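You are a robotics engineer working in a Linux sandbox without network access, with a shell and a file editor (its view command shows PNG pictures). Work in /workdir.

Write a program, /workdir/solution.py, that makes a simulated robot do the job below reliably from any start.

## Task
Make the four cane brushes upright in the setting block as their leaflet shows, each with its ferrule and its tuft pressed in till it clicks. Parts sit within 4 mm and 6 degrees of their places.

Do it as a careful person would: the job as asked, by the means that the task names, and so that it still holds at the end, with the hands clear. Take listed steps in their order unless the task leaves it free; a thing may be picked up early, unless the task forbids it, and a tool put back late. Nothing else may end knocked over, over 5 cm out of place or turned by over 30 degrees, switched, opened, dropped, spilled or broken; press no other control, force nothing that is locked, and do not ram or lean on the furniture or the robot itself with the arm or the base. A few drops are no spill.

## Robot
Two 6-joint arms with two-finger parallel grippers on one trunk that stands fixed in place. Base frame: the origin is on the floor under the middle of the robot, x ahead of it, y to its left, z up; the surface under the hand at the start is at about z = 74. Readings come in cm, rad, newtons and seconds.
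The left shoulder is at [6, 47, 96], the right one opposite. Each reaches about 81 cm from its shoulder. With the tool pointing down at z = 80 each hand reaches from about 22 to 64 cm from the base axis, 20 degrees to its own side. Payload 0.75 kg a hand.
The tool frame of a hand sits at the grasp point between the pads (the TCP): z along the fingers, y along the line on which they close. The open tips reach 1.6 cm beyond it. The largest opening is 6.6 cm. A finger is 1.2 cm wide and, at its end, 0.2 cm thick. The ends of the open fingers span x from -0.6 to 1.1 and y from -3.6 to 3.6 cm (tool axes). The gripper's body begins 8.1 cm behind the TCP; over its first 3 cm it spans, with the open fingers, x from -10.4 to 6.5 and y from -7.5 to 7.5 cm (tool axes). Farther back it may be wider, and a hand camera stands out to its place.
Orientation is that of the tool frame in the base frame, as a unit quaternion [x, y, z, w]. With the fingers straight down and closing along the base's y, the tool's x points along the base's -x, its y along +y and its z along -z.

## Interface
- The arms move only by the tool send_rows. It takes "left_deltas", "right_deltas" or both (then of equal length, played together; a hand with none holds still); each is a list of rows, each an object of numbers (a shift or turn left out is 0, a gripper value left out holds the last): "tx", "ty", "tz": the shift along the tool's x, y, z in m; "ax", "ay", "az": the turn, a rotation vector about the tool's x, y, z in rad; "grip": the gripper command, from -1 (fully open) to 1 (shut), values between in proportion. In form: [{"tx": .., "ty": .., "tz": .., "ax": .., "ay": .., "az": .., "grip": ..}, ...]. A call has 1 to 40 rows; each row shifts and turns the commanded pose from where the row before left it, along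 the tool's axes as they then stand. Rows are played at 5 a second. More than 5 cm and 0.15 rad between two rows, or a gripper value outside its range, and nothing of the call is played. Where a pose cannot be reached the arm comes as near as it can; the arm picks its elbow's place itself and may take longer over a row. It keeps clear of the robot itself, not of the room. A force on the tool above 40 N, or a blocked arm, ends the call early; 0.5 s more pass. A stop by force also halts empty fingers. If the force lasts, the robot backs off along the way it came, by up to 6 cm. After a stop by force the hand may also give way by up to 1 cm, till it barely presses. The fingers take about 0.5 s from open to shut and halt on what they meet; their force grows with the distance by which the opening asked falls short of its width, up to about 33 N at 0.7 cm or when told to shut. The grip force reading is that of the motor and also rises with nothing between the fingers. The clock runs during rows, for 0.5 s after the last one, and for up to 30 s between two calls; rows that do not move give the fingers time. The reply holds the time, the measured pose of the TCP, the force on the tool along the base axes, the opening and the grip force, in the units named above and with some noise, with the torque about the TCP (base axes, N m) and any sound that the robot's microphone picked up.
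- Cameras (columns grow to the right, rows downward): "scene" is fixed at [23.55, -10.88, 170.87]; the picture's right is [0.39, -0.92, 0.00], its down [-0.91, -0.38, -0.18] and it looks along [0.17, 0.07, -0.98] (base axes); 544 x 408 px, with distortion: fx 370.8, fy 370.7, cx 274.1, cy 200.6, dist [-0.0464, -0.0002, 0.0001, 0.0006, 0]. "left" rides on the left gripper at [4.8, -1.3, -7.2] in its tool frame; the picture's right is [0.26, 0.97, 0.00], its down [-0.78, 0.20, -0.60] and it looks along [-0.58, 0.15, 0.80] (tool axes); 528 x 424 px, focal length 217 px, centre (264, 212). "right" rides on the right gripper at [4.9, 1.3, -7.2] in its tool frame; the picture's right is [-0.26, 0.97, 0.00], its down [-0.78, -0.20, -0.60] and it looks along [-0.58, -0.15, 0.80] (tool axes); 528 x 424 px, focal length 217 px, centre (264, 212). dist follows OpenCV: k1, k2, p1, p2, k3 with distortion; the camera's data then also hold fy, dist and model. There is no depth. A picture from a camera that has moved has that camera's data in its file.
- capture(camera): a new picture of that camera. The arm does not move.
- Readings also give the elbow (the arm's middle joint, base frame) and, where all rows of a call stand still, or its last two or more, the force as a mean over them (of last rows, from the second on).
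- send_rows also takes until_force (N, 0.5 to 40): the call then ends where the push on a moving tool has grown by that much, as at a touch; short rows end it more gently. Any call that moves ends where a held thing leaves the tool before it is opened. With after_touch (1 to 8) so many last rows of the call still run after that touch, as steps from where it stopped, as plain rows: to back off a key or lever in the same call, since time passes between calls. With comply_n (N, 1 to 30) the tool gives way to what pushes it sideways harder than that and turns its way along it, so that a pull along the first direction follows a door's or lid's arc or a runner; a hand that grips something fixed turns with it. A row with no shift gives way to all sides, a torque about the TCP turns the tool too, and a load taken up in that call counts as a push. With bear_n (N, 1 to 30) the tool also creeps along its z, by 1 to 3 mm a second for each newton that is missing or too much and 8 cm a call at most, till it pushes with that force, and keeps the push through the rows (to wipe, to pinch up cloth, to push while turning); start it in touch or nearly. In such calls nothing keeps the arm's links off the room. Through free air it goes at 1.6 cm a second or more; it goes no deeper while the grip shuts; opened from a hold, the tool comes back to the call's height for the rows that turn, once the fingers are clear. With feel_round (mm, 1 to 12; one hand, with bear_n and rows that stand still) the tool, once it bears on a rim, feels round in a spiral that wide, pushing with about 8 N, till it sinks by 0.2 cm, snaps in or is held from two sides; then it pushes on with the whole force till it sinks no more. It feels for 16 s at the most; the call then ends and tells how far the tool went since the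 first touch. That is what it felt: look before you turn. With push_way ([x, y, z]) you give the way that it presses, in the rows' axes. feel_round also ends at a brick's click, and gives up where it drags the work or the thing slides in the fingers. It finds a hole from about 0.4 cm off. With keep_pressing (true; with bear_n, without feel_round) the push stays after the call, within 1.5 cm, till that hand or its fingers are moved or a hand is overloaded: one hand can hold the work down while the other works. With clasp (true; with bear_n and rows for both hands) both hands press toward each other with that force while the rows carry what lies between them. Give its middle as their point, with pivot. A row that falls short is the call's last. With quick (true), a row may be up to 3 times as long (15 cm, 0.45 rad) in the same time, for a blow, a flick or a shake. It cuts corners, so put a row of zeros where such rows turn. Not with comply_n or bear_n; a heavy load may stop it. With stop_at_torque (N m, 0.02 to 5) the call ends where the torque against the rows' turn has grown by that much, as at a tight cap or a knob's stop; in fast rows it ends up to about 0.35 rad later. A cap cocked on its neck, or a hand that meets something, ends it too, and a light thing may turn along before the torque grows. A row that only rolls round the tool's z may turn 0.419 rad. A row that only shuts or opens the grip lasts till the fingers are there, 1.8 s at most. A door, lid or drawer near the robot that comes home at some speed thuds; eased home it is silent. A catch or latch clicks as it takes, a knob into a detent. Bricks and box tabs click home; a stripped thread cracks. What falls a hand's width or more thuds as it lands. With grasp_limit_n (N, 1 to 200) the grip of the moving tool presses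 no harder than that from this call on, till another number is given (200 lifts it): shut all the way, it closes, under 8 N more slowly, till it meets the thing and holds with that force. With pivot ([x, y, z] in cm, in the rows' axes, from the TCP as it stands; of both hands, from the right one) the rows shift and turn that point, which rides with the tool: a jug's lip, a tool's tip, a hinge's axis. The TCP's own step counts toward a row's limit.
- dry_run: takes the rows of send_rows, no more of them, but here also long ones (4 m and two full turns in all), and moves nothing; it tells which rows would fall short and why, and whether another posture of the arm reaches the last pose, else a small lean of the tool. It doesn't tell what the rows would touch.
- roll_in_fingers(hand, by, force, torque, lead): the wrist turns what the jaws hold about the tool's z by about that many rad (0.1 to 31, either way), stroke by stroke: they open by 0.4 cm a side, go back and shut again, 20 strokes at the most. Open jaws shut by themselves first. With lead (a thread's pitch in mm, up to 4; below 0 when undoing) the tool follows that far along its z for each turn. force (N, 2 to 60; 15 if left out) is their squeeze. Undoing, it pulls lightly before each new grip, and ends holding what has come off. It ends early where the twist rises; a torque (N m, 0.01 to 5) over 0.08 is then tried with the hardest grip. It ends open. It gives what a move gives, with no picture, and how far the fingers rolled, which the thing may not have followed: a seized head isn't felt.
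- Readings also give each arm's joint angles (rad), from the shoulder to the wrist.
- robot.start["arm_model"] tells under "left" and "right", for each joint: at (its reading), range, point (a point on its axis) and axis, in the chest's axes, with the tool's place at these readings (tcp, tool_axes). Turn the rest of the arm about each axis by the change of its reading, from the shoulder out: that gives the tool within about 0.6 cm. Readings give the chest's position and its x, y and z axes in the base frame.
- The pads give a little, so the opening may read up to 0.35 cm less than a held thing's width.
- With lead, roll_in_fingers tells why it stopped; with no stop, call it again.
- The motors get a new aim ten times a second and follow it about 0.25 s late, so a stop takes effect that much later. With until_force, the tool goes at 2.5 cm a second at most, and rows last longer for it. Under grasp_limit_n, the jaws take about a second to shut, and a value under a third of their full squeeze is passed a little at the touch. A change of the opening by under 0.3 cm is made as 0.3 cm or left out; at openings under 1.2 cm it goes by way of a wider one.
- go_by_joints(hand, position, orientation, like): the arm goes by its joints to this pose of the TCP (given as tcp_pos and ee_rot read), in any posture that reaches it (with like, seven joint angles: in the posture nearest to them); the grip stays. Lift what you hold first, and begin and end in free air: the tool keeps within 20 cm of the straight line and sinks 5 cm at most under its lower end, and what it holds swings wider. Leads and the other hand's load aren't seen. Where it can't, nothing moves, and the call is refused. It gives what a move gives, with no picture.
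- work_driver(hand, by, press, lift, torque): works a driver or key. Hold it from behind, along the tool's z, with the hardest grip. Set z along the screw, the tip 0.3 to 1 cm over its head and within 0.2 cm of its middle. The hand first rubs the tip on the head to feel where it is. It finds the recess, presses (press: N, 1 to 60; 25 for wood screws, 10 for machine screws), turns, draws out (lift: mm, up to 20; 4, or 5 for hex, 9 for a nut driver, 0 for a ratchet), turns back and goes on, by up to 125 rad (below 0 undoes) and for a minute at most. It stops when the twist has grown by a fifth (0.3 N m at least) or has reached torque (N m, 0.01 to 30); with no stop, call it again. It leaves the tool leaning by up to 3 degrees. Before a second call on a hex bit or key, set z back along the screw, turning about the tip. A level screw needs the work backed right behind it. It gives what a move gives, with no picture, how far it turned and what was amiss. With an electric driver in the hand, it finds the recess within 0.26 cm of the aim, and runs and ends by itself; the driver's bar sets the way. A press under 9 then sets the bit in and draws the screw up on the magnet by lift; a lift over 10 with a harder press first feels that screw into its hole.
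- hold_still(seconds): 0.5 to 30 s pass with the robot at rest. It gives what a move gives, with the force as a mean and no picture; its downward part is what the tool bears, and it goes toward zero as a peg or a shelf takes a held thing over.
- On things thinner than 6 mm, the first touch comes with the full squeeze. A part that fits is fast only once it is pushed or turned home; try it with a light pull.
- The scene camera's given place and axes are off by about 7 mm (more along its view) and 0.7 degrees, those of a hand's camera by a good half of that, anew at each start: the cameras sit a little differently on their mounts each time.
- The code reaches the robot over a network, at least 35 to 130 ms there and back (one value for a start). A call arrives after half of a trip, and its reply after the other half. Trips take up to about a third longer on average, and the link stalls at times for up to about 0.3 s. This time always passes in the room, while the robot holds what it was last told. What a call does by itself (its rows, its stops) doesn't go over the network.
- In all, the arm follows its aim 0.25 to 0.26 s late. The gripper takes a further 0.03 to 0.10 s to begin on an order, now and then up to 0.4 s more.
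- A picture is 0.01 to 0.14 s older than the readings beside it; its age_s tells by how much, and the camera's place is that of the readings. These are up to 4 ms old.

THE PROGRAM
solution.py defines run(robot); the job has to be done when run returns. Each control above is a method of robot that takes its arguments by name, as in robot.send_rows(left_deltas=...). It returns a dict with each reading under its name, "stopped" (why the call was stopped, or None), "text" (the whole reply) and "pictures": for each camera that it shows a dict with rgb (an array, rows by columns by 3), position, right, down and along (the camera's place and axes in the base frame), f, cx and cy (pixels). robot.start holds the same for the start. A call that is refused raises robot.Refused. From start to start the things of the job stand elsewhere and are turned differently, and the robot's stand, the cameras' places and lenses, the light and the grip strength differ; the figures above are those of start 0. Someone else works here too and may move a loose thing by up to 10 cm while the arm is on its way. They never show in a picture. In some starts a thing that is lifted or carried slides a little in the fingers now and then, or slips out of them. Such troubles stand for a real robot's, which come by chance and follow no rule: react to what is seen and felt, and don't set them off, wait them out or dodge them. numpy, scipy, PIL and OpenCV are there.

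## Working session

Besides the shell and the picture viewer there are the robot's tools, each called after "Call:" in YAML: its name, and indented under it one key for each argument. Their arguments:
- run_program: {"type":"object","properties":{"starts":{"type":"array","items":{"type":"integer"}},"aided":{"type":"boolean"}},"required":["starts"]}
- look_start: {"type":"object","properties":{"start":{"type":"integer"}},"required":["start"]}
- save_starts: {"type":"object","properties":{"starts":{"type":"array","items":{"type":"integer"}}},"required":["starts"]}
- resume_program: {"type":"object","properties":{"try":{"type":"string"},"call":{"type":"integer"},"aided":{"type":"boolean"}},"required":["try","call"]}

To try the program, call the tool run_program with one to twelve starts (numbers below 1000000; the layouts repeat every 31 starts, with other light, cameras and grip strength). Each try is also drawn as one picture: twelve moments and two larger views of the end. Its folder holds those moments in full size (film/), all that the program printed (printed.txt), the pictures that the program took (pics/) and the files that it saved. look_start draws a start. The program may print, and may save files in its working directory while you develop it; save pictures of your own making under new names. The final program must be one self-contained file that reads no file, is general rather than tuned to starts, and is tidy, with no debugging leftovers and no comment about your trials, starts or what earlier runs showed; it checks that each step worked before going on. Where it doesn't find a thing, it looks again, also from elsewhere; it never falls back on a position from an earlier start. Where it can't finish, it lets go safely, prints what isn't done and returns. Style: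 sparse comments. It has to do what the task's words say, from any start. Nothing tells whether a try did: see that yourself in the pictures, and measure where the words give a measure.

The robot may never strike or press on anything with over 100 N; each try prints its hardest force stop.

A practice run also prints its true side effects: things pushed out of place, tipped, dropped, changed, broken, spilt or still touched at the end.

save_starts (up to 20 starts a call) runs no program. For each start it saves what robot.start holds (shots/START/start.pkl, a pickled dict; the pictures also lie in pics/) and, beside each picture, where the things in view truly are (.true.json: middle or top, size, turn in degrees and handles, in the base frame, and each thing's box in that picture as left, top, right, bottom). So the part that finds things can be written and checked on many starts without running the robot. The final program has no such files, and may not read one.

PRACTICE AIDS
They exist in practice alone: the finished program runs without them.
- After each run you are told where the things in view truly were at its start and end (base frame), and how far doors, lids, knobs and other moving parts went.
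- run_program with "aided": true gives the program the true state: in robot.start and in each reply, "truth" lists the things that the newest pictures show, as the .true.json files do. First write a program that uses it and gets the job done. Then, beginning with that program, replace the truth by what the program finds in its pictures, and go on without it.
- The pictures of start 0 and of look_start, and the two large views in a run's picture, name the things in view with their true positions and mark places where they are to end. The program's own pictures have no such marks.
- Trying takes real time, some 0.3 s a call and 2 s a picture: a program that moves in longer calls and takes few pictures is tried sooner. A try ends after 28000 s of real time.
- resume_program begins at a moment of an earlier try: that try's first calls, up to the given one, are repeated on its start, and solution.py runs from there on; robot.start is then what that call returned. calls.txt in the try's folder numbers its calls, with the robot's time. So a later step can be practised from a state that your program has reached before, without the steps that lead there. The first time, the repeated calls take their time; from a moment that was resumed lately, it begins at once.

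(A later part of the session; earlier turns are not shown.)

```bash
cd /workdir && cat src/f_job.py | head -520
```

```text
# ---------------------------------------------------------------- the job

# Where the hands look from: place in the block's frame, yaw and pitch. The second list reaches farther out.
LOOKS = {"right": ([((-8, -6, 17), 35, 30), ((-18, 0, 20), 15, 5), ((-8, -18, 19), 70, 10),
                    ((-13, -8, 20), -60, 10), ((-22, -20, 23), 0, 5)],
                   [((-8, -28, 21), -5, 15), ((-22, -26, 22), -60, 0), ((-28, -8, 22), 60, -15), ((-28, -14, 22), -30, -20)]),
         "left": ([((-8, 8, 15), -45, 35), ((-12, 22, 17), -70, 0), ((-18, 20, 21), -15, 0)],
                  [((-7, 27, 19), 0, 10), ((-20, 30, 22), 40, 0), ((-28, 16, 22), -50, -15)])}
# Where the left hand, and mirrored the right one, waits while the scene camera looks.
STAND_OFFS = [(35, 35, 100), (28, 48, 104), (42, 55, 104)]
# Where to try a socket again, in leeways ahead and to the left.
RETRIES = [(0, 0), (0, 0), (-1, 0), (0, -1), (1, 0), (0, 1), (0, 0), (-2, 0), (2, 0), (0, -2), (0, 2)]


class Brush:
    def __init__(self, colour, hole):
        self.colour, self.hole, self.parts = colour, hole, []

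    def colour_of(self, shape):
        return {CANE: self.colour, FERRULE: "", TUFT: TUFT_FOR[self.colour]}[shape]

    def mouth(self, shape):
        """Where the foot of this kind of part goes in."""
        return self.hole + UP * (0 if shape is CANE else CANE.length - CANE.depth)

    def seat(self, shape):
        return upright(self.mouth(shape) - UP * shape.depth)


class Job:
    def __init__(self, robot):
        self.robot = robot
        self.left, self.right = self.arms = Arm(robot, "left"), Arm(robot, "right")
        self.room = Room(self.arms)
        self.brushes = []

    # ---- moving

    def other(self, arm):
        return self.left if arm is self.right else self.right

    def travel(self, arm, T):
        """Takes a clear way to T, and another one if the arm falls short on it."""
        for last in (False, False, True):
            if arm.astray:
                arm.anchor(arm.T)
            try:
                for leg in self.room.route(arm, T):
                    if norm(leg[-1] - leg[0]) > 0.01:
                        arm.follow(leg[1:][::-2][::-1], 0.7 if arm.part else 1.0)
                return arm.settle()
            except Trouble:
                if last or not arm.astray:
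                    raise

    def park(self, arm):
        place = arm.pivots[0] * [0, 0.7, 0] + [36, 0, TABLE + 25]
        if norm(arm.T[:3, 3] - place) > 5:
            self.travel(arm, pose(pointing(arm.radial(place), 20), place))

    def close_in(self, arm, point, goal, aim, leeway, keenness, outward=False):
        """Brings a point of the tool down to its place in goal, which aim looks for anew from each height.

        leeway is the miss that will do: sideways, and up or down.
        """
        self.travel(arm, shifted(goal, arm.descent(goal, keenness, outward)[0] * HOVER))
        goal = aim(HOVER)
        for attempt in range(5):
            way, progress = arm.descent(goal, keenness, outward)
            if not attempt:
                arm.straight(shifted(goal, way * HOVER), 0.4)
            arm.straight(shifted(goal, way * 3.2), 0.2)
            for height in (2.2, 1.2, 0.5, 0, 0):
                arm.creep(point, carry(goal, point) + way * height, progress)
                if height in (2.2, 0.5):
                    goal = aim(height)
                miss = carry(arm.T, point) - carry(goal, point)
                dbg('  cone', height, 'miss', miss - way * height, 'rot', (rotvec(arm.T @ inv(goal)) * 57.3).round(1), ((arm.command - arm.q) * 1000).round(), way if height > 2 else '')
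                if not height and norm(miss / np.take(leeway, [0, 0, 1])) < 1 + 0.3 * attempt:
                    if norm(rotvec(inv(goal) @ arm.T)) < 0.06:
                        return progress
            arm.straight(shifted(goal, way * HOVER), 0.3)
        arm.astray = True
        raise Trouble(f"the {arm.side} hand does not get to its place")

    # ---- seeing

    def sight(self, arm):
        """A view from the hand; where it shows the block, that corrects the model of the arm."""
        view, block = arm.look(), self.room.block
        doubt = max(4 / (1 + len(arm.sightings)), 1)
        if unit(view.eye - block[:3, 3])[2] > 0.22 and view.shows(view.project(carry(block, BLOCK.points))).sum() > 80:
            fit = Fit([view], BLOCK, block, doubt * np.repeat([0.012, 0.25], 3), about=view.T, search=2 + doubt)
            fit = Fit([view], BLOCK, fit.T, [0.05] * 3 + [1.0] * 3, reaches=(2, 2))
            dbg('  block', arm.side, 'sup %.2f n %d' % (fit.support, fit.count), np.degrees(rotvec(inv(block) @ fit.T)), (inv(block) @ fit.T)[:3, 3])
            if fit.support > 0.5 and fit.count > 60:
                arm.learn(inv(view.T) @ fit.T, block, fit.information)
                view.T = arm.T @ arm.mount
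        return view

    def view_from_both_sides(self, arm, point, toward, slopes):
        views = []
        self.park(self.other(arm))
        for turn in (-30, 30):
            with contextlib.suppress(NoWay):
                self.travel(arm, self.room.lookout(arm, point, toward + turn, (16, 20, 25), slopes))
                views.append(self.sight(arm))
        return arm.updated(views)

    def stand_off(self, x, y, z):
        for arm, side in zip(self.arms, (1, -1)):
            if arm.astray or norm(arm.T[:3, 3] - [x, y * side, z]) > 5:
                arm.anchor(pose(pointing(-20 * side, 0), [x, y * side, z]))

    def get_bearings(self):
        """Finds the block from above, then the parts and the marks from the hands."""
        blocks, leaflets = [], []
        for place in STAND_OFFS:
            self.stand_off(*place)
            view = View(self.robot.capture(camera="scene")["pictures"]["scene"])
            blocks.append(find_fixture(view, BLOCK, BLOCK_TOP))
            leaflets.append(find_fixture(view, LEAFLET, TABLE + 0.5))
            (count, block), (leaflet_count, leaflet) = (max(found, key=lambda f: f[0]) for found in (blocks, leaflets))
            if count > 100 and leaflet_count > 45:
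                break
        if count < 80 or not leaflet_count:
            raise Trouble("the setting block and its leaflet are not to be seen")
        self.room.block, self.room.leaflet = block, leaflet
        self.stand_off(*STAND_OFFS[0])
        for arm in self.arms:
            arm.jaws(WIDEST)
            arm.note_grey()
            if not arm.calibrate():
                self.park(arm)
                arm.calibrate()
            dbg('mount', (inv(arm.given_mount) @ arm.mount)[:3, 3], arm.grey)
        marks = read_marks(self.survey(), block)
        dbg('marks', marks)
        if len(marks) < len(HOLES):
            raise Trouble("the marks on the block cannot be told apart")
        self.brushes = [Brush(marks[i], carry(block, [0, y, 0])) for i, y in enumerate(HOLES)]

    def survey(self, wide=False):
        """Looks over the table with both hands and notes every loose part."""
        room, seen = self.room, []
        for arm in (self.right, self.left):
            self.park(self.other(arm))
            arm.jaws(WIDEST)
            usual, farther, views = *LOOKS[arm.side], []
            for place, yaw, pitch in usual + farther * wide:
                with contextlib.suppress(NoWay):
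                    self.travel(arm, room.block @ pose(pointing(yaw, pitch), place))
                    views.append(self.sight(arm))
            seen += arm.updated(views)
        views = seen
        room.parts, room.stale = [p for p in room.parts if p.fixed], False
        for shape, colours in ((CANE, TUFT_FOR), (TUFT, TUFT_FOR.values()), (FERRULE, [""] * 4)):
            for part in room.parts:
                views = [view.without(carry(part.T, part.shape.skin)) for view in views]
            found = []
            for colour in dict.fromkeys(colours):
                wanted = list(colours).count(colour) - sum(p.shape is shape and p.colour == colour for p in room.parts)
                best = find_parts(views, shape, colour, room.on_table, wanted)[:wanted] if wanted else []
                found += [(score, Part(shape, colour, T)) for score, T in best if score > 0.4]
                dbg('  found', shape.name, colour, [(round(float(s), 2), fmt(T), near(shape.name, carry(T, UP * shape.length / 2))) for s, T in best])
            for _, part in sorted(found, key=lambda f: -f[0]):
                if all(p.distance(part.middle[None])[0] > 0.3 for p in room.parts):
                    room.parts.append(part)
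        room.note_holder()
        return seen

    def examine(self, part):
        """Looks at a loose part closely, and round about if it has gone; tells whether it was found."""
        room, shape, middle = self.room, part.shape, part.middle
        arm = self.left if carry(inv(room.block), middle)[1] > (9 if shape is CANE else 15) else self.right
        views = self.view_from_both_sides(arm, middle, arm.radial(middle), (50, 65, 35))

        def allowed(places):
            apart = [p.distance(places) > 0.3 for p in room.parts if p is not part]
            return np.all([room.on_table(places), np.linalg.norm(places - middle, axis=1) < 14, *apart], 0)
        found = []
        for score, T in find_parts(views, shape, part.colour, allowed, 2):
            place = carry(T, [UP * shape.length / 2])
            if allowed(place)[0]:
                found.append((score - 0.02 * min(norm(place - middle), 7), T))
        score, T = max(found, key=lambda f: f[0], default=(0, None))
        dbg('  examined', part, np.array([f[0] for f in found]), fmt(part.T), T is not None and fmt(T), near(shape.name, middle))
        if score > 0.4:
            part.T = T
            room.note_holder()
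        return score > 0.4

    def locate(self, shape, colour):
        for attempt in range(3):
            if attempt or self.room.stale:
                self.survey(wide=attempt > 1)
            known = [p for p in self.room.parts if p.shape is shape and p.colour == colour and not p.fixed]
            part = min(known, key=lambda p: p.middle[0], default=None)
            if part and self.examine(part):
                return part
        raise Trouble(f"no {Part(shape, colour, None)} is to be found")

    def measure_held(self, arm, view):
        """Where the part lies in the fingers: about as it was taken, unless it has slid or swung round."""
        part = arm.part
        if arm.gap < 0.9:
            raise Trouble(f"the {part} is no longer in the fingers")
        model, guess = part.shape.model(part.colour, held=True), arm.T @ arm.taken
        about = arm.T @ pose(rot([0, np.arctan2(*arm.taken[::2, 2]), 0]), TIP)
        across, slides = 0.15 if arm is self.left else 0.04, np.array([0, -0.2, 0.2, 0.4, 0.6, 0.8, 1.0])
        fits = [Fit([view], model, guess @ pose(None, -UP * slide), [0.01, 0.015, 0.01, across, 0.02, 0.1],
                    about=about, reaches=(3, 2, 2)) for slide in slides]
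        best = np.argmax([fit.support for fit in fits] - 0.12 * np.abs(slides))
        part.T, arm.taken = fits[best].T, arm.taken @ pose(None, -UP * slides[best])
        arm.held = inv(arm.T) @ part.T
        dbg('  held', arm.part, best, '%.2f' % fits[best].support, np.array(model.presence(view, arm.part.T)), arm.held[:3, 3], 's %.2f' % carry(inv(arm.held), TIP)[2], fmt(arm.part.T), near(arm.part.shape.name, arm.part.middle))

        def merit(fit):
            return fit.support + model.presence(view, fit.T)[0]
        doubtful, convincing = (0.6, 0.3) if part.shape is CANE else (0.25, 0.55)
        if merit(fits[best]) < doubtful:
            swung = Fit([view], model, guess, [0.01, 0.6, 0.01, 0.2, 0.02, 0.6], about=about, search=6, tries=6000)
            dbg('  SWUNG', '%.2f' % swung.support, np.array(model.presence(view, swung.T)), swung.x, fmt(swung.T))
            if merit(swung) > max(convincing, merit(fits[best]) + 0.15):
                part.T = swung.T
                arm.held = arm.taken = between_pads(inv(arm.T) @ part.T)
                raise Trouble(f"the {part} has shifted in the fingers")

    def inspect(self, brush, shape):
        """The pose of the part that stands on this brush's socket, or None."""
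        seat, model = brush.seat(shape), shape.model(brush.colour_of(shape))
        views = self.view_from_both_sides(self.right, carry(seat, UP * shape.hold), 10, (35, 50))
        if not views:
            return None
        fit = Fit(views, model, seat, [0.012, 0.012, 1e-4, 0.08, 0.08, 0.6], about=pose(None, brush.hole), search=4)
        presence = np.mean([model.presence(view, fit.T)[0] for view in views])
        dbg('INSPECT', shape.name, '%.2f sup %.2f' % (presence, fit.support), fit.T[:3, 3] - seat[:3, 3], '%.1f' % lean(fit.T), near(shape.name, seat[:3, 3]))
        return fit.T if presence > 0.25 else None

    # ---- taking and leaving

    def grasp(self, arm, part, grip, opening, spread):
        guess, views, shape = part.T, [], part.shape

        def aim(height):
            views.append(self.sight(arm))
            fit = Fit(arm.updated(views[-3:]), part.model, guess, spread,
                      about=pose(None, carry(guess, UP * shape.hold)), search=4)
            dbg('  part', part, 'sup %.2f n %d' % (fit.support, fit.count), np.array(part.model.presence(views[-1], fit.T)), fit.x.round(1), fmt(fit.T), near(part.shape.name, part.middle))
            if part.model.presence(views[-1], fit.T)[0] < (0.25 if height == HOVER else 0.08):
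                raise Trouble(f"the {part} is not where it was")
            part.T = fit.T
            return part.T @ grip
        arm.jaws(opening)
        self.close_in(arm, TIP, part.T @ grip, aim, (0.3, 0.25), 0.5)
        held = between_pads(inv(arm.T) @ part.T)
        arm.jaws(0)
        dbg('gap', arm.gap, carry(inv(held), TIP))
        if not 1.05 < arm.gap < 2.15:
            arm.jaws(opening)
            raise Trouble(f"the fingers have missed the {part}")
        arm.part, arm.held, arm.taken, part.clicked = part, held, held, False

    def pick(self, arm, part, grip, opening):
        self.park(self.other(arm))
        self.grasp(arm, part, grip, opening, [0.01, 0.01, 0.04 if lean(part.T) > 45 else 1e-4, 0.4, 0.4, 0.15])
        arm.straight(shifted(arm.T, UP * 4.5), 0.25, rest=1)
        self.measure_held(arm, arm.look())

    def let_go(self, arm):
        arm.part.T = arm.T @ arm.held
        arm.part = arm.held = None
        arm.jaws(arm.gap + 1.5)

    def set_down(self, arm):
        """Lays the held part on a free spot that both hands reach."""
        room, part = self.room, arm.part
        shape, around = part.shape, room.obstacles(arm)
        spots = carry(room.block, [(x, y, 0) for x in range(-24, -9, 2) for y in range(2, 14, 2)])
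        spots = spots * [1, 1, 0] + UP * (TABLE + 1)
        spot = spots[np.argmax(around(spots)[1:].min(0))] - UP
        stances = [(0, upright(spot + 0.1 * UP))] * (shape is FERRULE)
        for yaw, rise in itertools.product(range(0, 360, 30), (0, 0.3, 0.7)):
            foot = spot + UP * 1.1 - heading(yaw) * shape.length / 2
            stances.append((3 + 8 * rise, upright(foot, heading(yaw) + UP * (rise + shape.lying[1]))))
        for lift in (0, 0.7, 1.5, 2.5):
            options = [(extra, shifted(T, UP * lift)) for extra, T in stances]
            options = [(extra, T, *room.best_turn(arm, T, inv(arm.held), 3.2, around)) for extra, T in options]
            _, T, _, grip = min(options, key=lambda o: o[0] + o[2])
            if grip is not None:
                break
        else:
            raise NoWay(f"no place to put the {part} down")
        self.park(self.other(arm))
        self.close_in(arm, TIP, T @ grip, lambda height: T @ grip, (0.6, 0.4), 0.5)
        self.let_go(arm)
        arm.straight(shifted(arm.T, UP * 5), 0.3)

    def insertion_costs(self, brush, part):
        """For each pitch of the right hand's grip, how hard it makes putting the part in."""
        around, shape = self.room.obstacles(self.right, part), part.shape
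        costs = {pitch: self.room.best_turn(self.right, brush.seat(shape), grip_on(shape.hold, pitch), 2.8, around,
                                            shape.entry[0][0])[0] for pitch in range(25, 91, 5)}
        return {pitch: cost for pitch, cost in costs.items() if np.isfinite(cost)}

    def easiest_grip(self, arm, part, s, costs):
        """Of the grips s from the foot with these pitches: the part's pose, the grip and the opening, or None."""
        around, best = self.room.obstacles(arm, part, other_hand=part is self.other(arm).part), (np.inf, None)
        for T, (opening, lift, price), pitch in itertools.product(part.poses, part.shape.approaches, costs):
            if price + costs[pitch] < best[0]:
                raised = shifted(T, UP * max(TABLE + 1.15 - carry(T, UP * s)[2], lift))
                cost, grip = self.room.best_turn(arm, raised, grip_on(s, pitch), opening, around)
                if cost + price + costs[pitch] < best[0]:
                    best = cost + price + costs[pitch], (T, inv(T) @ raised @ grip, opening)
        dbg('take', arm.side, part, '%.1f' % best[0], best[1] is not None and (round(180 - lean(best[1][1])), round(bearing((best[1][0] @ best[1][1])[:3, 2])), best[1][2], arm.posture(best[1][0] @ best[1][1])))
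        return best[1]

    def take(self, arm, part, s, costs):
        """Picks the part up, if there is room for that."""
        way = self.easiest_grip(arm, part, s, costs)
        if way:
            part.T = way[0]
            self.pick(arm, part, *way[1:])
        return bool(way)

    def take_upright(self, part, pitch, spread):
        """The right hand takes hold of a part that stands on its socket or in the left hand."""
        way = self.easiest_grip(self.right, part, part.shape.hold, {pitch: 0})
        if not way:
            raise NoWay(f"no room to take hold of the {part}")
        self.grasp(self.right, part, *way[1:], spread)

    def hand_over(self, pitch):
        left, right = self.arms
        place = upright(carry(self.room.block, [-17, 10, 7]))
        grips = [pose(rot(UP * np.radians(turn))) @ inv(left.held) for turn in range(0, 360, 8)]
        self.park(right)
        self.travel(left, place @ max(grips, key=lambda g: g[:3, 2] @ heading(left.radial(place[:3, 3]) - 10)))
        self.measure_held(left, left.look())
        self.take_upright(left.part, pitch, [0.03, 0.03, 1e-4, 0.5, 0.5, 0.5])
        self.let_go(left)
        left.straight(left.T @ pose(None, [0, 0, -6]), 0.5)
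        self.measure_held(right, right.look())

    def fetch(self, brush, shape):
        """Gets the part into the right hand: directly, by way of the left hand or by way of a better spot."""
        left, right = self.arms
        while not right.part:
            part = left.part or self.locate(shape, brush.colour_of(shape))
            costs = self.insertion_costs(brush, part)
            if not costs:
                raise NoWay(f"no room to put the {part} in")
            if shape is CANE and not left.part and lean(part.T) > 45:
                self.take(left, part, CANE.holds[1], {75: 0, 90: 0, 105: 0})
            if shape is CANE and left.part and abs(left.held[2, 2]) < 0.37:
                self.hand_over(min(costs, key=costs.get))
            elif left.part or not self.take(right, part, shape.hold, costs):
                anyhow = dict.fromkeys(range(0, 181, 15), 0)
                for s, arm in itertools.product(shape.holds, self.arms):
                    if arm.part or self.take(arm, part, s, anyhow):
                        self.set_down(arm)
                        raise Trouble(f"the {part} had to be moved first")
                raise NoWay(f"no hand gets at the {part}")

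    # ---- putting in

    def align(self, brush, earlier, slides, helped):
        """Measures the held part and its socket; gives where the socket's mouth is, or None if it is hidden.

        The right camera cannot tell well how far off the part is; helped, the left one does that from the side.
        """
        right, part = self.right, self.right.part
        shape, about = part.shape, pose(None, brush.mouth(part.shape))
        if shape is CANE:
            model, guess, sway = BLOCK, self.room.block, [0.004] * 3
        else:
            model, guess, sway = socket_model(brush.colour, shape is TUFT), brush.seat(CANE), [0.015, 0.015, 1e-4]
        mouth = carry(inv(guess), brush.mouth(shape))
        own = self.sight(right)
        self.measure_held(right, own)
        earlier.append(own.without(carry(part.T, shape.skin)))
        socket = Fit(right.updated(earlier[-3:]), model, guess, sway + [0.3, 0.3, 0.1], about=about, search=4)
        if socket.support < 0.3:
            return None
        socket = Fit(earlier[-1:], model, socket.T, [0.002] * 3 + [0.06, 0.06, 0.02], about=about, reaches=(2, 2))
        found, ray = carry(socket.T, mouth), part.T[:3, 3] - own.eye
        dbg('  socket %.2f' % socket.support, found - brush.mouth(shape), 'ERR own', err(part, brush, found))
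        if helped:
            other = self.sight(self.left)
            seen = Fit([other], model, socket.T, sway + [0.4] * 3, about=about, search=4)
            other.T = shifted(other.T, found - carry(seen.T, mouth))
            fingers = hand_points(round(right.gap, 1))
            nearer = (fingers[:, 2] > -8) & (fingers[:, 1] * carry(inv(right.T), other.eye)[1] > 0)
            beside = Fit([other.without(carry(right.T, fingers[nearer]))], shape.model(part.colour, held=True), part.T,
                         [0.02, 0.02, 1e-4, 0.2, 0.2, 0.2], search=4)
            ahead, off = unit(np.cross(UP, found - other.eye)), beside.T[:3, 3] - part.T[:3, 3]
            slide = (off @ ahead) * (unit(ray) @ ahead) / ((unit(ray) @ ahead) ** 2 + 0.01)
            dbg('  beside %.2f %.2f n %d' % (seen.support, beside.support, beside.count), 'slide %.2f range %.2f' % (slide, norm(ray) + slide), off - slide * unit(ray), 'ERR two', err(part, brush, found - slide * unit(ray)))
            if min(seen.support, beside.support) > 0.35 and abs(slide) < 1.2 and abs(off[2] - slide * unit(ray)[2]) < 0.6:
                slides.append(slide)
        if slides:
            usual = np.median(slides[-5:])
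            right.held = inv(right.T) @ shifted(part.T, unit(ray) * np.clip(slides[-1], usual - 0.2, usual + 0.2))
        return found

    def watch(self, point, toward, slopes):
        """Brings the left camera to where it sees the point from the side, if it can."""
        with contextlib.suppress(NoWay):
            self.left.jaws(0)
            self.travel(self.left, self.room.lookout(self.left, point, toward, (15, 18, 22, 26, 31), slopes))
            return True
        return False

    def enter(self, brush, seat, helped, offset):
        """Hooks the tilted part into its socket and rights it; gives the socket's mouth if it went in."""
        right, shape, views, slides, seen = self.right, self.right.part.shape, [], [], []
        mouth, hooked = brush.mouth(shape), shape.entry[0][0] > 0

        def waypoint(tilt, aside, depth):
            level = turn_onto((seat @ right.held)[:3, 2], UP) @ seat[:3, :3]
            low = unit(level @ rot(UP * roll_for(max(tilt, 1), right.held)) @ right.held[:3, 2] * [1, 1, 0])
            return placing(level @ rot(UP * roll_for(tilt, right.held)), right.held[:3, 3],
                           mouth + offset + low * aside - UP * depth)

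        def aim(height):
            found = self.align(brush, views, slides, helped and height < HOVER)
            if found is not None:
                mouth[:] = found
                seen.append(height)
            elif height < 1 and not seen:
                raise Trouble(f"the socket for the {right.part} is not to be seen")
            foot[:] = right.held[:3, 3]
            return shifted(waypoint(*shape.entry[0]), short)
        foot = right.held[:3, 3].copy()
        short = 0.2 * right.descent(seat, 1, hooked)[0] * [1, 1, 0]
        progress = self.close_in(right, foot, waypoint(*shape.entry[0]), aim, (shape.leeway, 0.35), 1, hooked)
        free = right.trail
        TRACE.clear()
        for before, step in zip(shape.entry, shape.entry[1:]):
            roll, target = roll_for(step[0], right.held) - roll_for(before[0], right.held), carry(waypoint(*step), foot)
            lowest = carry(right.T @ pose(rot(UP * roll)), foot)[2] - 0.55 + right.trail - free
            if hooked:
                right.creep(foot, np.r_[target[:2], max(target[2], lowest)], progress, roll)
            else:
                right.glide(UP * (before[2] - step[2]))
            TRACE.append('%d,%d,%d/%d' % (*((carry(right.T, foot) - target) * 100), (right.trail - free) * 100))
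        if (mouth - carry(right.T, foot))[2] < 0.45:
            right.play([right.command + 6 * right.bearing_down(foot)], 0.2, rest=2)
            TRACE.append('P %s' % (carry(right.T, foot) - mouth))
        depth = (mouth - carry(right.T, foot))[2]
        dbg('ENTRY', shape.name, shape.entry[0][0], offset, ' '.join(TRACE), 'D %.2f' % depth, right.reply['right_ft_force'][2], SNAP(self), near(shape.name, mouth), near('cane', brush.hole))
        if right.part.clicked:
            return mouth
        if depth > 0.45 and shape is TUFT:
            found = self.align(brush, views, slides, helped)
            dbg('CHECK', found is not None and carry(right.T, right.held[:3, 3]) - found)
            if found is not None and norm((carry(right.T, right.held[:3, 3]) - found)[:2]) > 0.9:
                return None
        return mouth if depth > 0.45 else None

    def press(self, mouth):
        """Sinks the entered part and pushes it till it clicks or is home."""
        right, shape = self.right, self.right.part.shape
        foot, free = right.held[:3, 3], right.trail

        def depth():
            return (mouth - carry(right.T, foot))[2]
        for _ in range(12):
            if depth() > shape.depth + 0.3 or right.trail - free > 0.5:
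                break
            right.glide(0.3 * (mouth - carry(right.T, foot)) * [1, 1, 0] - 0.35 * UP)
            dbg('  sink', carry(right.T, foot) - mouth, 'lag %.2f' % (right.trail - free), right.reply['right_ft_force'])
        command, q, T, start = right.command, right.q, right.T, depth()
        for force in range(3, shape.push + 1, 3):
            if right.part.clicked or depth() > shape.depth + 0.7 or right.reply["right_ft_force"][2] > 30:
                break
            sunk = np.linalg.solve(right.true(q)[1], np.r_[UP * (start - min(depth(), shape.depth)), 0, 0, 0])
            right.play([command + sunk + force * right.bearing_down(foot)], 0.3, rest=2)
            dbg('  press', force, carry(right.T, foot) - mouth, right.reply['right_ft_force'], (rotvec(right.T @ inv(T)) * 57.3).round(1))
        dbg('PRESSED', right.part.clicked, '%.2f' % depth(), SNAP(self), near(shape.name, mouth), near('cane', mouth))
        right.play([right.q + right.lead(np.zeros(6), right.q)], 0.3, rest=1)

    def push_home(self, mouth):
        """Presses the entered part in and lets go of it, come what may."""
        right = self.right
        with contextlib.suppress(Trouble):
            self.press(mouth)
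        self.let_go(right)
        right.straight(shifted(right.T, -3 * heading(bearing(right.T[:3, 2])) + UP * 1.5), 0.3)

    def insert(self, brush):
        right, room, part = self.right, self.room, self.right.part
        shape, mouth = part.shape, brush.mouth(part.shape)
        around = room.obstacles(right, *brush.parts[:1])
        cost, grip = room.best_turn(right, brush.seat(shape), inv(right.held), 2.8, around, shape.entry[0][0])
        if grip is not None:
            seat = upright(mouth) @ grip
            dbg('place', cost, bearing(seat[:3, 2]), right.reaching(seat))
            self.travel(right, shifted(seat, right.descent(seat, 1, True)[0] * HOVER))
            yaw = bearing(seat[:3, 2])
            helped = shape is not FERRULE and self.watch(mouth + UP, yaw - 90, (30, 40, 50) if shape is CANE else (16, 24, 32))
            for ahead, aside in RETRIES:
                found = self.enter(brush, seat, helped, (heading(yaw) * ahead + heading(yaw + 90) * aside) * shape.leeway)
                if found is not None:
                    self.push_home(found)
                    return
                right.straight(shifted(right.T, UP * 3), 0.2)
        self.set_down(right)
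        raise Trouble(f"the {part} does not go in as it was held")

    def press_again(self, brush, part):
        """Takes a part that stands too high on its socket, and pushes it home."""
        costs = self.insertion_costs(brush, part)
        self.take_upright(part, min(costs, key=costs.get, default=55), [0.01, 0.01, 1e-4, 0.2, 0.2, 0.2])
        self.push_home(np.r_[part.T[:2, 3], brush.mouth(part.shape)[2]])

    # ---- the whole

    def recover(self):
        """After a trouble: forgets what is no longer held and lifts the hands clear."""
```

```bash
cd /workdir && sed -n 519,624p src/f_job.py
```

```text
    def recover(self):
        """After a trouble: forgets what is no longer held and lifts the hands clear."""
        for arm in self.arms:
            with contextlib.suppress(Trouble):
                arm.play([], rest=2)
                if arm.part and (arm.gap < 0.9 or (arm is self.left and self.right.part)):
                    self.room.stale |= arm.gap < 0.9
                    self.let_go(arm)
        for arm in self.arms[::-1]:
            with contextlib.suppress(Trouble):
                if arm.T[2, 3] < TABLE + 20:
                    arm.straight(shifted(arm.T, 4 * UP - 1.5 * heading(bearing(arm.T[:3, 2]))), 0.3, rest=1)
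                if arm.astray:
                    arm.anchor(arm.T)

    @contextlib.contextmanager
    def taking_trouble(self, step):
        try:
            yield
        except Trouble as trouble:
            print(f"Trouble with {step}: {trouble}.")
            dbg('TROUBLE', trouble)
            self.recover()

    def empty_hands(self):
        for arm in self.arms[::-1]:
            if arm.part:
                with contextlib.suppress(Trouble):
                    self.set_down(arm)

    def seat_fully(self, brush, part):
        """Tells whether the part is on its socket; if it is, presses it till it is home.

        A tuft that lies home without a click has to bear two more full pushes.
        """
        seat = brush.seat(part.shape)
        for pushes in range(4):
            T = self.inspect(brush, part.shape)
            if T is None:
                return False
            part.T = T
            if T[2, 3] < seat[2, 3] + 0.3 and (part.clicked or part.shape is not TUFT or pushes > 1):
                part.T, part.fixed = seat, True
                return True
            self.press_again(brush, part)
        raise Trouble(f"the {part} is not home yet")

    def fit_part(self, brush, shape):
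        """Puts one part into its place, with as many goes as it takes within reason."""
        part = None
        for attempt in range(10):
            with self.taking_trouble(f"the {brush.colour} brush"):
                if self.right.part or not part:
                    self.fetch(brush, shape)
                    part = self.right.part
                    self.insert(brush)
                if self.seat_fully(brush, part):
                    brush.parts.append(part)
                    return
                print(f"The {part} is not on the {brush.colour} brush.")
                part, self.room.stale = None, True
            if attempt % 3 == 2:
                self.empty_hands()
            if part and part.distance(brush.mouth(shape)[None])[0] > 2:
                part = None
        self.stand_clear()

    def stand_clear(self):
        self.recover()
        self.empty_hands()
        for arm in self.arms[::-1]:
            with contextlib.suppress(Trouble):
                self.park(arm)

    def nearness(self, brush, shape):
        """Tufts stand close together, so the nearest has to be taken first."""
        tufts = [p for p in self.room.parts if shape is p.shape is TUFT and p.colour == brush.colour_of(TUFT)]
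        return min((norm(p.middle - self.right.pivots[0]) for p in tufts), default=0)

    def work(self):
        for _ in range(3):
            if not self.brushes:
                with self.taking_trouble("the first look round"):
                    self.get_bearings()
        for step, shape in enumerate(SHAPES):
            for brush in sorted(self.brushes, key=lambda b: self.nearness(b, shape)):
                if len(brush.parts) == step:
                    dbg('=====', shape.name, brush.colour)
                    self.fit_part(brush, shape)
        for brush in self.brushes:
            with self.taking_trouble("the last check"):
                if len(brush.parts) == len(SHAPES) and self.inspect(brush, TUFT) is None:
                    brush.parts.pop().fixed = False
                    self.fit_part(brush, TUFT)
        if self.brushes:
            self.stand_clear()


def run(robot):
    job = Job(robot)
    job.work()
    undone = [f"the {shape.name} of the {brush.colour} brush" for brush in job.brushes for shape in SHAPES[len(brush.parts):]]
    if undone or not job.brushes:
        print(f"Not done: {', '.join(undone) or 'any of the brushes'}.")
    else:
        print("All four brushes are made.")
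```

```bash
cd /workdir && cat src/a_geom.py src/c_arm.py
```

```text
import contextlib
import copy
import functools
import itertools

import cv2
import numpy as np
from scipy.optimize import nnls
from scipy.spatial import cKDTree
from scipy.spatial.transform import Rotation

# Lengths are in cm. Poses are 4 x 4 matrices. A part's axis points from its foot to its top.
UP = np.array([0.0, 0.0, 1.0])
TABLE = 74.0
BLOCK_TOP = TABLE + 2.8
HOLES = (9.0, 3.0, -3.0, -9.0)
TUFT_FOR = {"red": "flax", "blue": "iris", "black": "pine", "white": "coconut"}


class Trouble(Exception):
    """A step did not work out."""


class NoWay(Trouble):
    """A move cannot be planned; nothing has moved."""


def unit(v):
    v = np.asarray(v, float)
    return v / (np.linalg.norm(v, axis=-1, keepdims=True) + 1e-12)


def norm(v):
    return float(np.linalg.norm(v))


def rot(v):
    return cv2.Rodrigues(np.asarray(v, float))[0]


def rotvec(R):
    return Rotation.from_matrix(R[:3, :3]).as_rotvec()


def pose(R=None, p=(0, 0, 0)):
    T = np.eye(4)
    if R is not None:
        T[:3, :3] = R
    T[:3, 3] = p
    return T


def inv(T):
    return pose(T[:3, :3].T, -T[:3, :3].T @ T[:3, 3])


def carry(T, points):
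    return np.asarray(points, float) @ T[:3, :3].T + T[:3, 3]


def shifted(T, d):
    return pose(T[:3, :3], T[:3, 3] + d)


def heading(yaw):
    return np.array([np.cos(np.radians(yaw)), np.sin(np.radians(yaw)), 0.0])


def bearing(v):
    return float(np.degrees(np.arctan2(v[1], v[0])))


def pointing(yaw, pitch):
    """Tool axes with level jaws, the fingers tipped by pitch from straight down toward yaw."""
    return rot(UP * np.radians(yaw)) @ rot([0, -np.radians(pitch), 0]) @ np.diag([-1.0, 1.0, -1.0])


def turn_onto(a, b):
    n = np.cross(a, b)
    return rot(unit(n) * np.arctan2(norm(n), a @ b))


def upright(foot, axis=UP):
    return pose(turn_onto(UP, unit(axis)), foot)


def lean(T):
    return float(np.degrees(np.arccos(np.clip(T[2, 2], -1, 1))))


def placing(R, point, at):
    """The tool pose with axes R that has this point of the tool at the given place."""
    return pose(R, at - R @ point)


# ---------------------------------------------------------------- arms

JOINTS = [0, 1, 3, 4, 5, 6]
ROW_KEYS = ("tx", "ty", "tz", "ax", "ay", "az")
WIDEST = 6.6
AT_EASE = np.array([0, 0, 0, 0, 1.0, 0])
STIFFNESS = np.array([105, 195, 255, 45, 45, 15.0]) * 100
# Joint offsets, sag of three joints, turn and shift of the tool, shift of the arm's foot.
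ERROR_SPREAD = np.array([0.02, 0.012, 0.012, 0.04, 0.04, 0.04, 0.006, 0.008, 0.008,
                         0.006, 0.006, 0.006, 0.1, 0.1, 0.1, 1.2, 1.2, 0.15])


class Arm:
    """One arm, commanded in joint space, with a fitted model of where its fingers truly are."""

    def __init__(self, robot, side):
        self.robot, self.side = robot, side
        start = robot.start
        model = start["arm_model"][side]
        chest = np.array(start["chest position"], float)
        self.zero = np.array(model["at"])[JOINTS]
        self.pivots = np.array(model["point"])[JOINTS] + chest
        self.axes = unit(np.array(model["axis"])[JOINTS])
        self.limits = np.array(model["range"])[JOINTS]
        self.tool = pose(Rotation.from_matrix(np.array(model["tool_axes"]).T).as_matrix(), model["tcp"] + chest)
        shoulder, elbow, wrist = self.pivots[[1, 2, 4]]
        self.links = norm(elbow - shoulder), norm(wrist - elbow), norm(self.tool[:3, 3] - wrist)
        self.stretched = self.zero[2] - np.arccos(unit(elbow - shoulder) @ unit(wrist - elbow))
        T, J = self.chain(np.zeros(6))
        self.senses = np.sign([J[5, 0], *(J[3:, 3:] * T[:3, [2, 1, 2]]).sum(0)])
        self.errors = np.zeros(len(ERROR_SPREAD))
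        self.sightings = []
        self.astray = True
        self.part = self.held = self.taken = None
        self.read(start)
        self.command = self.q.copy()
        self.grip = 1 - 2 * min(self.gap / WIDEST, 1)
        self.given_mount = inv(self.chain(self.q)[0]) @ camera_pose(start["pictures"][side])
        self.mount = self.given_mount
        self.grey = np.full(3, 150.0)

    def chain(self, q):
        """The tool's pose by the readings, and its Jacobian (shifts, then turns)."""
        R, t, pivots, axes = np.eye(3), np.zeros(3), np.empty((6, 3)), np.empty((6, 3))
        for i in range(6):
            pivots[i], axes[i] = R @ self.pivots[i] + t, R @ self.axes[i]
            R = R @ rot(self.axes[i] * (q[i] - self.zero[i]))
            t = pivots[i] - R @ self.pivots[i]
        T = pose(R, t) @ self.tool
        return T, np.vstack([np.cross(axes, T[:3, 3] - pivots).T, axes.T])

    def true(self, q, errors=None):
        e = self.errors if errors is None else errors
        bent = q + e[:6]
        bent[[1, 2, 4]] += e[6:9] * self.chain(q)[1][2, [1, 2, 4]] / [50, 40, 20]
        T, J = self.chain(bent)
        return shifted(T @ pose(rot(e[9:12]), e[12:15]), e[15:18]), J

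    @property
    def T(self):
        return self.true(self.q)[0]

    @property
    def trail(self):
        """How far the tool stands above its command."""
        return self.chain(self.q)[0][2, 3] - self.chain(self.command)[0][2, 3]

    def radial(self, point):
        return bearing(np.asarray(point, float) - self.pivots[0])

    def unchain(self, T, near):
        """The inverse of chain with the elbow up and the wrist as it is in near, or None."""
        upper, fore, hand = self.links
        v = carry(T, [0, 0, -hand]) - self.pivots[1]
        d = norm(v)
        if not 12 < d < upper + fore:
            return None
        bend = np.arccos((d * d - upper ** 2 - fore ** 2) / (2 * upper * fore))
        slope = np.arccos(v[2] / d) - np.arctan2(fore * np.sin(bend), upper + fore * np.cos(bend))
        arm = [self.senses[0] * np.arctan2(v[1], v[0]), slope - self.stretched, bend + self.stretched]
        R = self.chain(np.r_[arm, 0, 0, 0])[0][:3, :3].T @ T[:3, :3]
        options = []
        for side in (1, -1):
            roll = np.arctan2(side * R[1, 2], side * R[0, 2])
            tip = side * np.arccos(np.clip(R[2, 2], -1, 1))
            rest = (rot(UP * roll) @ rot([0, tip, 0])).T @ R
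            options.append(np.r_[arm, self.senses[1:] * [roll, tip, np.arctan2(rest[1, 0], rest[0, 0])]])
        return min(options, key=lambda q: norm(q - near))

    def posture(self, T, near=AT_EASE):
        """Joint readings that put the fingers at T, or None."""
        plain = shifted(T @ inv(pose(rot(self.errors[9:12]), self.errors[12:15])), -self.errors[15:18])
        bent = self.unchain(plain, near)
        if bent is None:
            return None
        q = bent - self.errors[:6]
        q[[1, 2, 4]] -= self.errors[6:9] * self.chain(q)[1][2, [1, 2, 4]] / [50, 40, 20]
        inside = (q > self.limits[:, 0] + 0.03).all() and (q < self.limits[:, 1] - 0.03).all()
        return q if inside and q[2] > self.stretched + 0.15 else None

    def reaching(self, T):
        """The posture for T whose wrist is neither far from the present one nor wound up."""
        for near in ((self.q + AT_EASE) / 2, AT_EASE):
            q = self.posture(T, near)
            if q is not None:
                return q
        raise NoWay(f"out of the {self.side} arm's reach")

    def refine(self, T, weights):
        at, J = self.chain(self.q)
        miss = np.r_[T[:3, 3] - at[:3, 3], rotvec(T @ inv(at))]
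        W = np.repeat(weights, 3) ** -2.0
        self.q = self.q + np.linalg.solve(J.T @ (J * W[:, None]) + np.eye(6) / 0.001 ** 2, J.T @ (W * miss))

    def listen(self, reply):
        if self.part and "snap" in reply["text"]:
            self.part.clicked = True
        return reply

    def read(self, reply):
        self.reply = self.listen(reply)
        self.q = np.array(reply[self.side + "_joint angles"], float)[JOINTS]
        self.gap = reply[self.side + "_finger_gap"]
        R = Rotation.from_quat(reply[self.side + "_ee_rot"]).as_matrix()
        self.refine(pose(R, reply[self.side + "_tcp_pos"]), (0.005, 0.001))

    def picture(self):
        return self.listen(self.robot.capture(camera=self.side))["pictures"][self.side]

    def look(self):
        picture = self.picture()
        self.refine(camera_pose(picture) @ inv(self.given_mount), (0.005, 0.0003))
        view = View(picture, self.T @ self.mount, self.grey)
        view.hide_fingers(self.T, self.gap)
        view.q = self.q.copy()
        return view

    def updated(self, views):
        for view in views:
            view.T = self.true(view.q)[0] @ self.mount
        return views

    def note_grey(self):
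        """With the hand over bare table: how the camera shows its grey."""
        self.grey = np.median(self.picture()["rgb"][20:150, 150:-150].reshape(-1, 3), 0)

    def calibrate(self):
        """Finds how the camera sits from the fingers in its picture; tells whether that worked."""
        view, fingers, fits = View(self.picture(), self.given_mount, self.grey), finger_edges(self.gap), []
        spread = [0.003] * 3 + [0.45, 0.3, 0.45]
        for darkest in (75, 110):
            silhouette = copy.copy(view)
            silhouette.image, silhouette.fields = np.maximum(view.image, darkest), {}
            rough = Fit([silhouette], fingers, np.eye(4), spread, about=self.given_mount, search=8, reaches=(4,))
            fits.append(Fit([view], fingers, rough.T, spread, about=self.given_mount, reaches=(3, 2, 2)))
        fit = max(fits, key=lambda f: f.support)
        if fit.support > 0.7:
            self.mount = inv(fit.T) @ self.given_mount
        return fit.support > 0.7

    def learn(self, seen, landmark, information):
        """Refits the error model to one more sighting of a landmark; seen is its pose in the camera."""
        noise = np.linalg.inv(information + 1e-6 * np.eye(6)) + np.diag([0.0012] * 3 + [0.015] * 3) ** 2
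        self.sightings = self.sightings[:5] + self.sightings[5:][-14:] + [
            (self.q.copy(), seen, landmark, np.linalg.cholesky(np.linalg.inv(noise)).T)]

        def misses(x):
            out = []
            for q, seen, landmark, scale in self.sightings:
                D = inv(landmark) @ self.true(q, x * ERROR_SPREAD)[0] @ self.mount @ seen
                out.append(scale @ np.r_[cv2.Rodrigues(D[:3, :3])[0].ravel(), D[:3, 3]])
            return np.array(out)
        x = self.errors / ERROR_SPREAD
        miss = misses(x)
        J = np.stack([(misses(x + d) - miss) / 1e-3 for d in 1e-3 * np.eye(len(x))], -1)
        step, weight = np.zeros(len(x)), np.ones(len(miss))
        for _ in range(4):
            H = np.einsum("k,kia,kib->ab", weight, J, J) + np.eye(len(x))
            step = -np.linalg.solve(H, np.einsum("k,kia,ki->a", weight, J, miss) + x)
            weight = 1 / (1 + ((miss + J @ step) ** 2).sum(1) / 20)
        self.errors = (x + step) * ERROR_SPREAD

    # ---- motion

    def call(self, control, **arguments):
        try:
            self.read(control(**arguments))
        except self.robot.Refused as refusal:
            self.astray = True
            raise Trouble(f"the {self.side} arm refused: {refusal}") from None
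        if self.reply["stopped"]:
            self.command = self.q.copy()
            raise Trouble(f"the {self.side} arm {self.reply['stopped']}")

    def anchor(self, T):
        """Goes to T by the robot's own planner, after which the commanded pose is known."""
        q = self.reaching(T)
        T = self.chain(q)[0]
        self.call(self.robot.go_by_joints, hand=self.side, position=T[:3, 3].tolist(), like=np.insert(q, 2, 0).tolist(),
                  orientation=Rotation.from_matrix(T[:3, :3]).as_quat().tolist())
        self.command, self.astray = q, False

    def play(self, commands, speed=1.0, rest=0):
        """Takes the joints' command through these values."""
        rows, last = [], self.command
        at = self.chain(last)[0]
        for command in commands:
            J = self.chain((last + command) / 2)[1] @ (command - last)
            parts = max(norm(J[:3]) / 3, norm(J[3:]) / 0.11, np.abs(command - last).max() / 0.12) / speed
            for share in np.linspace(0, 1, int(parts) + 2)[1:]:
                to = self.chain(last + (command - last) * share)[0]
                step = inv(at) @ to
                rows.append(dict(zip(ROW_KEYS, np.r_[step[:3, 3] / 100, rotvec(step)].tolist()), grip=self.grip))
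                at = to
            last = command
        rows += [{"grip": self.grip}] * rest
        self.command = np.array(last)
        for i in range(0, len(rows), 40):
            self.call(self.robot.send_rows, **{self.side + "_deltas": rows[i:i + 40]})
            if "out of reach" in self.reply["text"]:
                self.command, self.astray = self.q.copy(), True
                raise Trouble(f"the {self.side} arm fell short")
        if np.abs(self.command - self.q)[3:].max() > 0.5:
            same = self.unchain(at, self.q)
            self.command = self.q.copy() if same is None else same

    def settle(self):
        """Comes to rest in free air, where the tool has to point as it was commanded."""
        self.play([], rest=1)
        meant = self.chain(self.command - self.lead(np.zeros(6), self.q))[0]
        if norm(rotvec(meant @ inv(self.chain(self.q)[0]))) > 0.08:
            self.command, self.astray = self.q.copy(), True
            raise Trouble(f"the {self.side} arm has strayed from its command")

    def lead(self, way, q):
        """How far the command has to lead each joint for it to move that way against its friction."""
        load = abs(self.chain(q)[1][2, 1]) / 65
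        low = np.array([-4.5, -38 * load, -18, -3, -10, -5]) / 1000
        high = np.array([4.5, -10 * load, 5, 3, 1, 5]) / 1000
        return (low + high) / 2 + (high - low) / 2 * np.clip(way / 0.002, -1, 1)

    def follow(self, path, speed=1.0, rest=0):
        """Passes through these joint readings in free air."""
        commands, last = [], self.q
        for q in path:
            commands.append(q + self.lead(q - last, q))
            last = q
        self.play(commands, speed, rest)

    def line(self, start, T, step=2.5):
        """Joint readings on the straight way from the readings start to the pose T, or None."""
        at, path = self.true(start)[0], [start]
        turn, shift = rotvec(inv(at) @ T), T[:3, 3] - at[:3, 3]
        for share in np.linspace(0, 1, int(max(norm(shift), 25 * norm(turn)) / step) + 2)[1:]:
            q = self.posture(pose(at[:3, :3] @ rot(turn * share), at[:3, 3] + shift * share), path[-1])
            if q is None or np.abs(q - path[-1]).max() > 0.7:
                return None
            path.append(q)
        return path[1:]

    def straight(self, T, speed=1.0, rest=0):
        path = self.line(self.q, T)
        if path is None:
            raise NoWay(f"out of the {self.side} arm's reach")
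        self.follow(path, speed, rest)

    def glide(self, shift, roll=0.0, speed=0.14, rest=1):
        """Shifts the command and rolls it about the tool's z."""
        at, path = self.chain(self.command)[0], [self.command]
        for share in np.linspace(0, 1, int(max(norm(shift) / 1.6, abs(roll) / 0.2)) + 2):
            path.append(self.unchain(shifted(at @ pose(rot(UP * roll * share)), shift * share), path[-1]))
            if path[-1] is None:
                raise NoWay(f"out of the {self.side} arm's reach")
        self.play(np.array(path[2:]) - path[1] + path[0], speed, rest)

    def descent(self, goal, keenness, outward=False):
        """A way down onto goal on which each big joint keeps turning one way against its friction.

        Gives the shift per cm of height, and as columns the shifts that those joints' progress makes.
        """
        q = self.reaching(goal)
        rates = np.linalg.inv(self.chain(q)[1])[:3, :3]
        falling = -rates[:, 2]
        senses = np.array([1, 1, -1 if outward or falling[2] < -0.004 else 1])
        wanted = senses * np.maximum(senses * falling, keenness * np.array([0.003, 0, 0.016]))
        level = np.linalg.solve(rates[::2, :2], (wanted - falling)[::2])
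        return np.r_[-level, 1], np.linalg.inv(senses[:, None] * rates)

    def creep(self, point, target, progress, roll=0.0):
        """One step of a point of the tool toward target in which no big joint turns back."""
        step = target - carry(self.T @ pose(rot(UP * roll)), point)
        self.glide(progress @ nnls(progress, step)[0], roll, 0.2 if roll else 0.14)

    def bearing_down(self, point):
        """What the joints' command needs on top for each newton with which a point of the tool is to push down."""
        at, J = self.true(self.q)
        return -(J[2] + np.cross(J[3:].T, at[:3, :3] @ point)[:, 2]) / STIFFNESS

    def jaws(self, gap):
        self.grip = float(np.clip(1 - 2 * gap / WIDEST, -1, 1))
        self.play([], rest=3)
```

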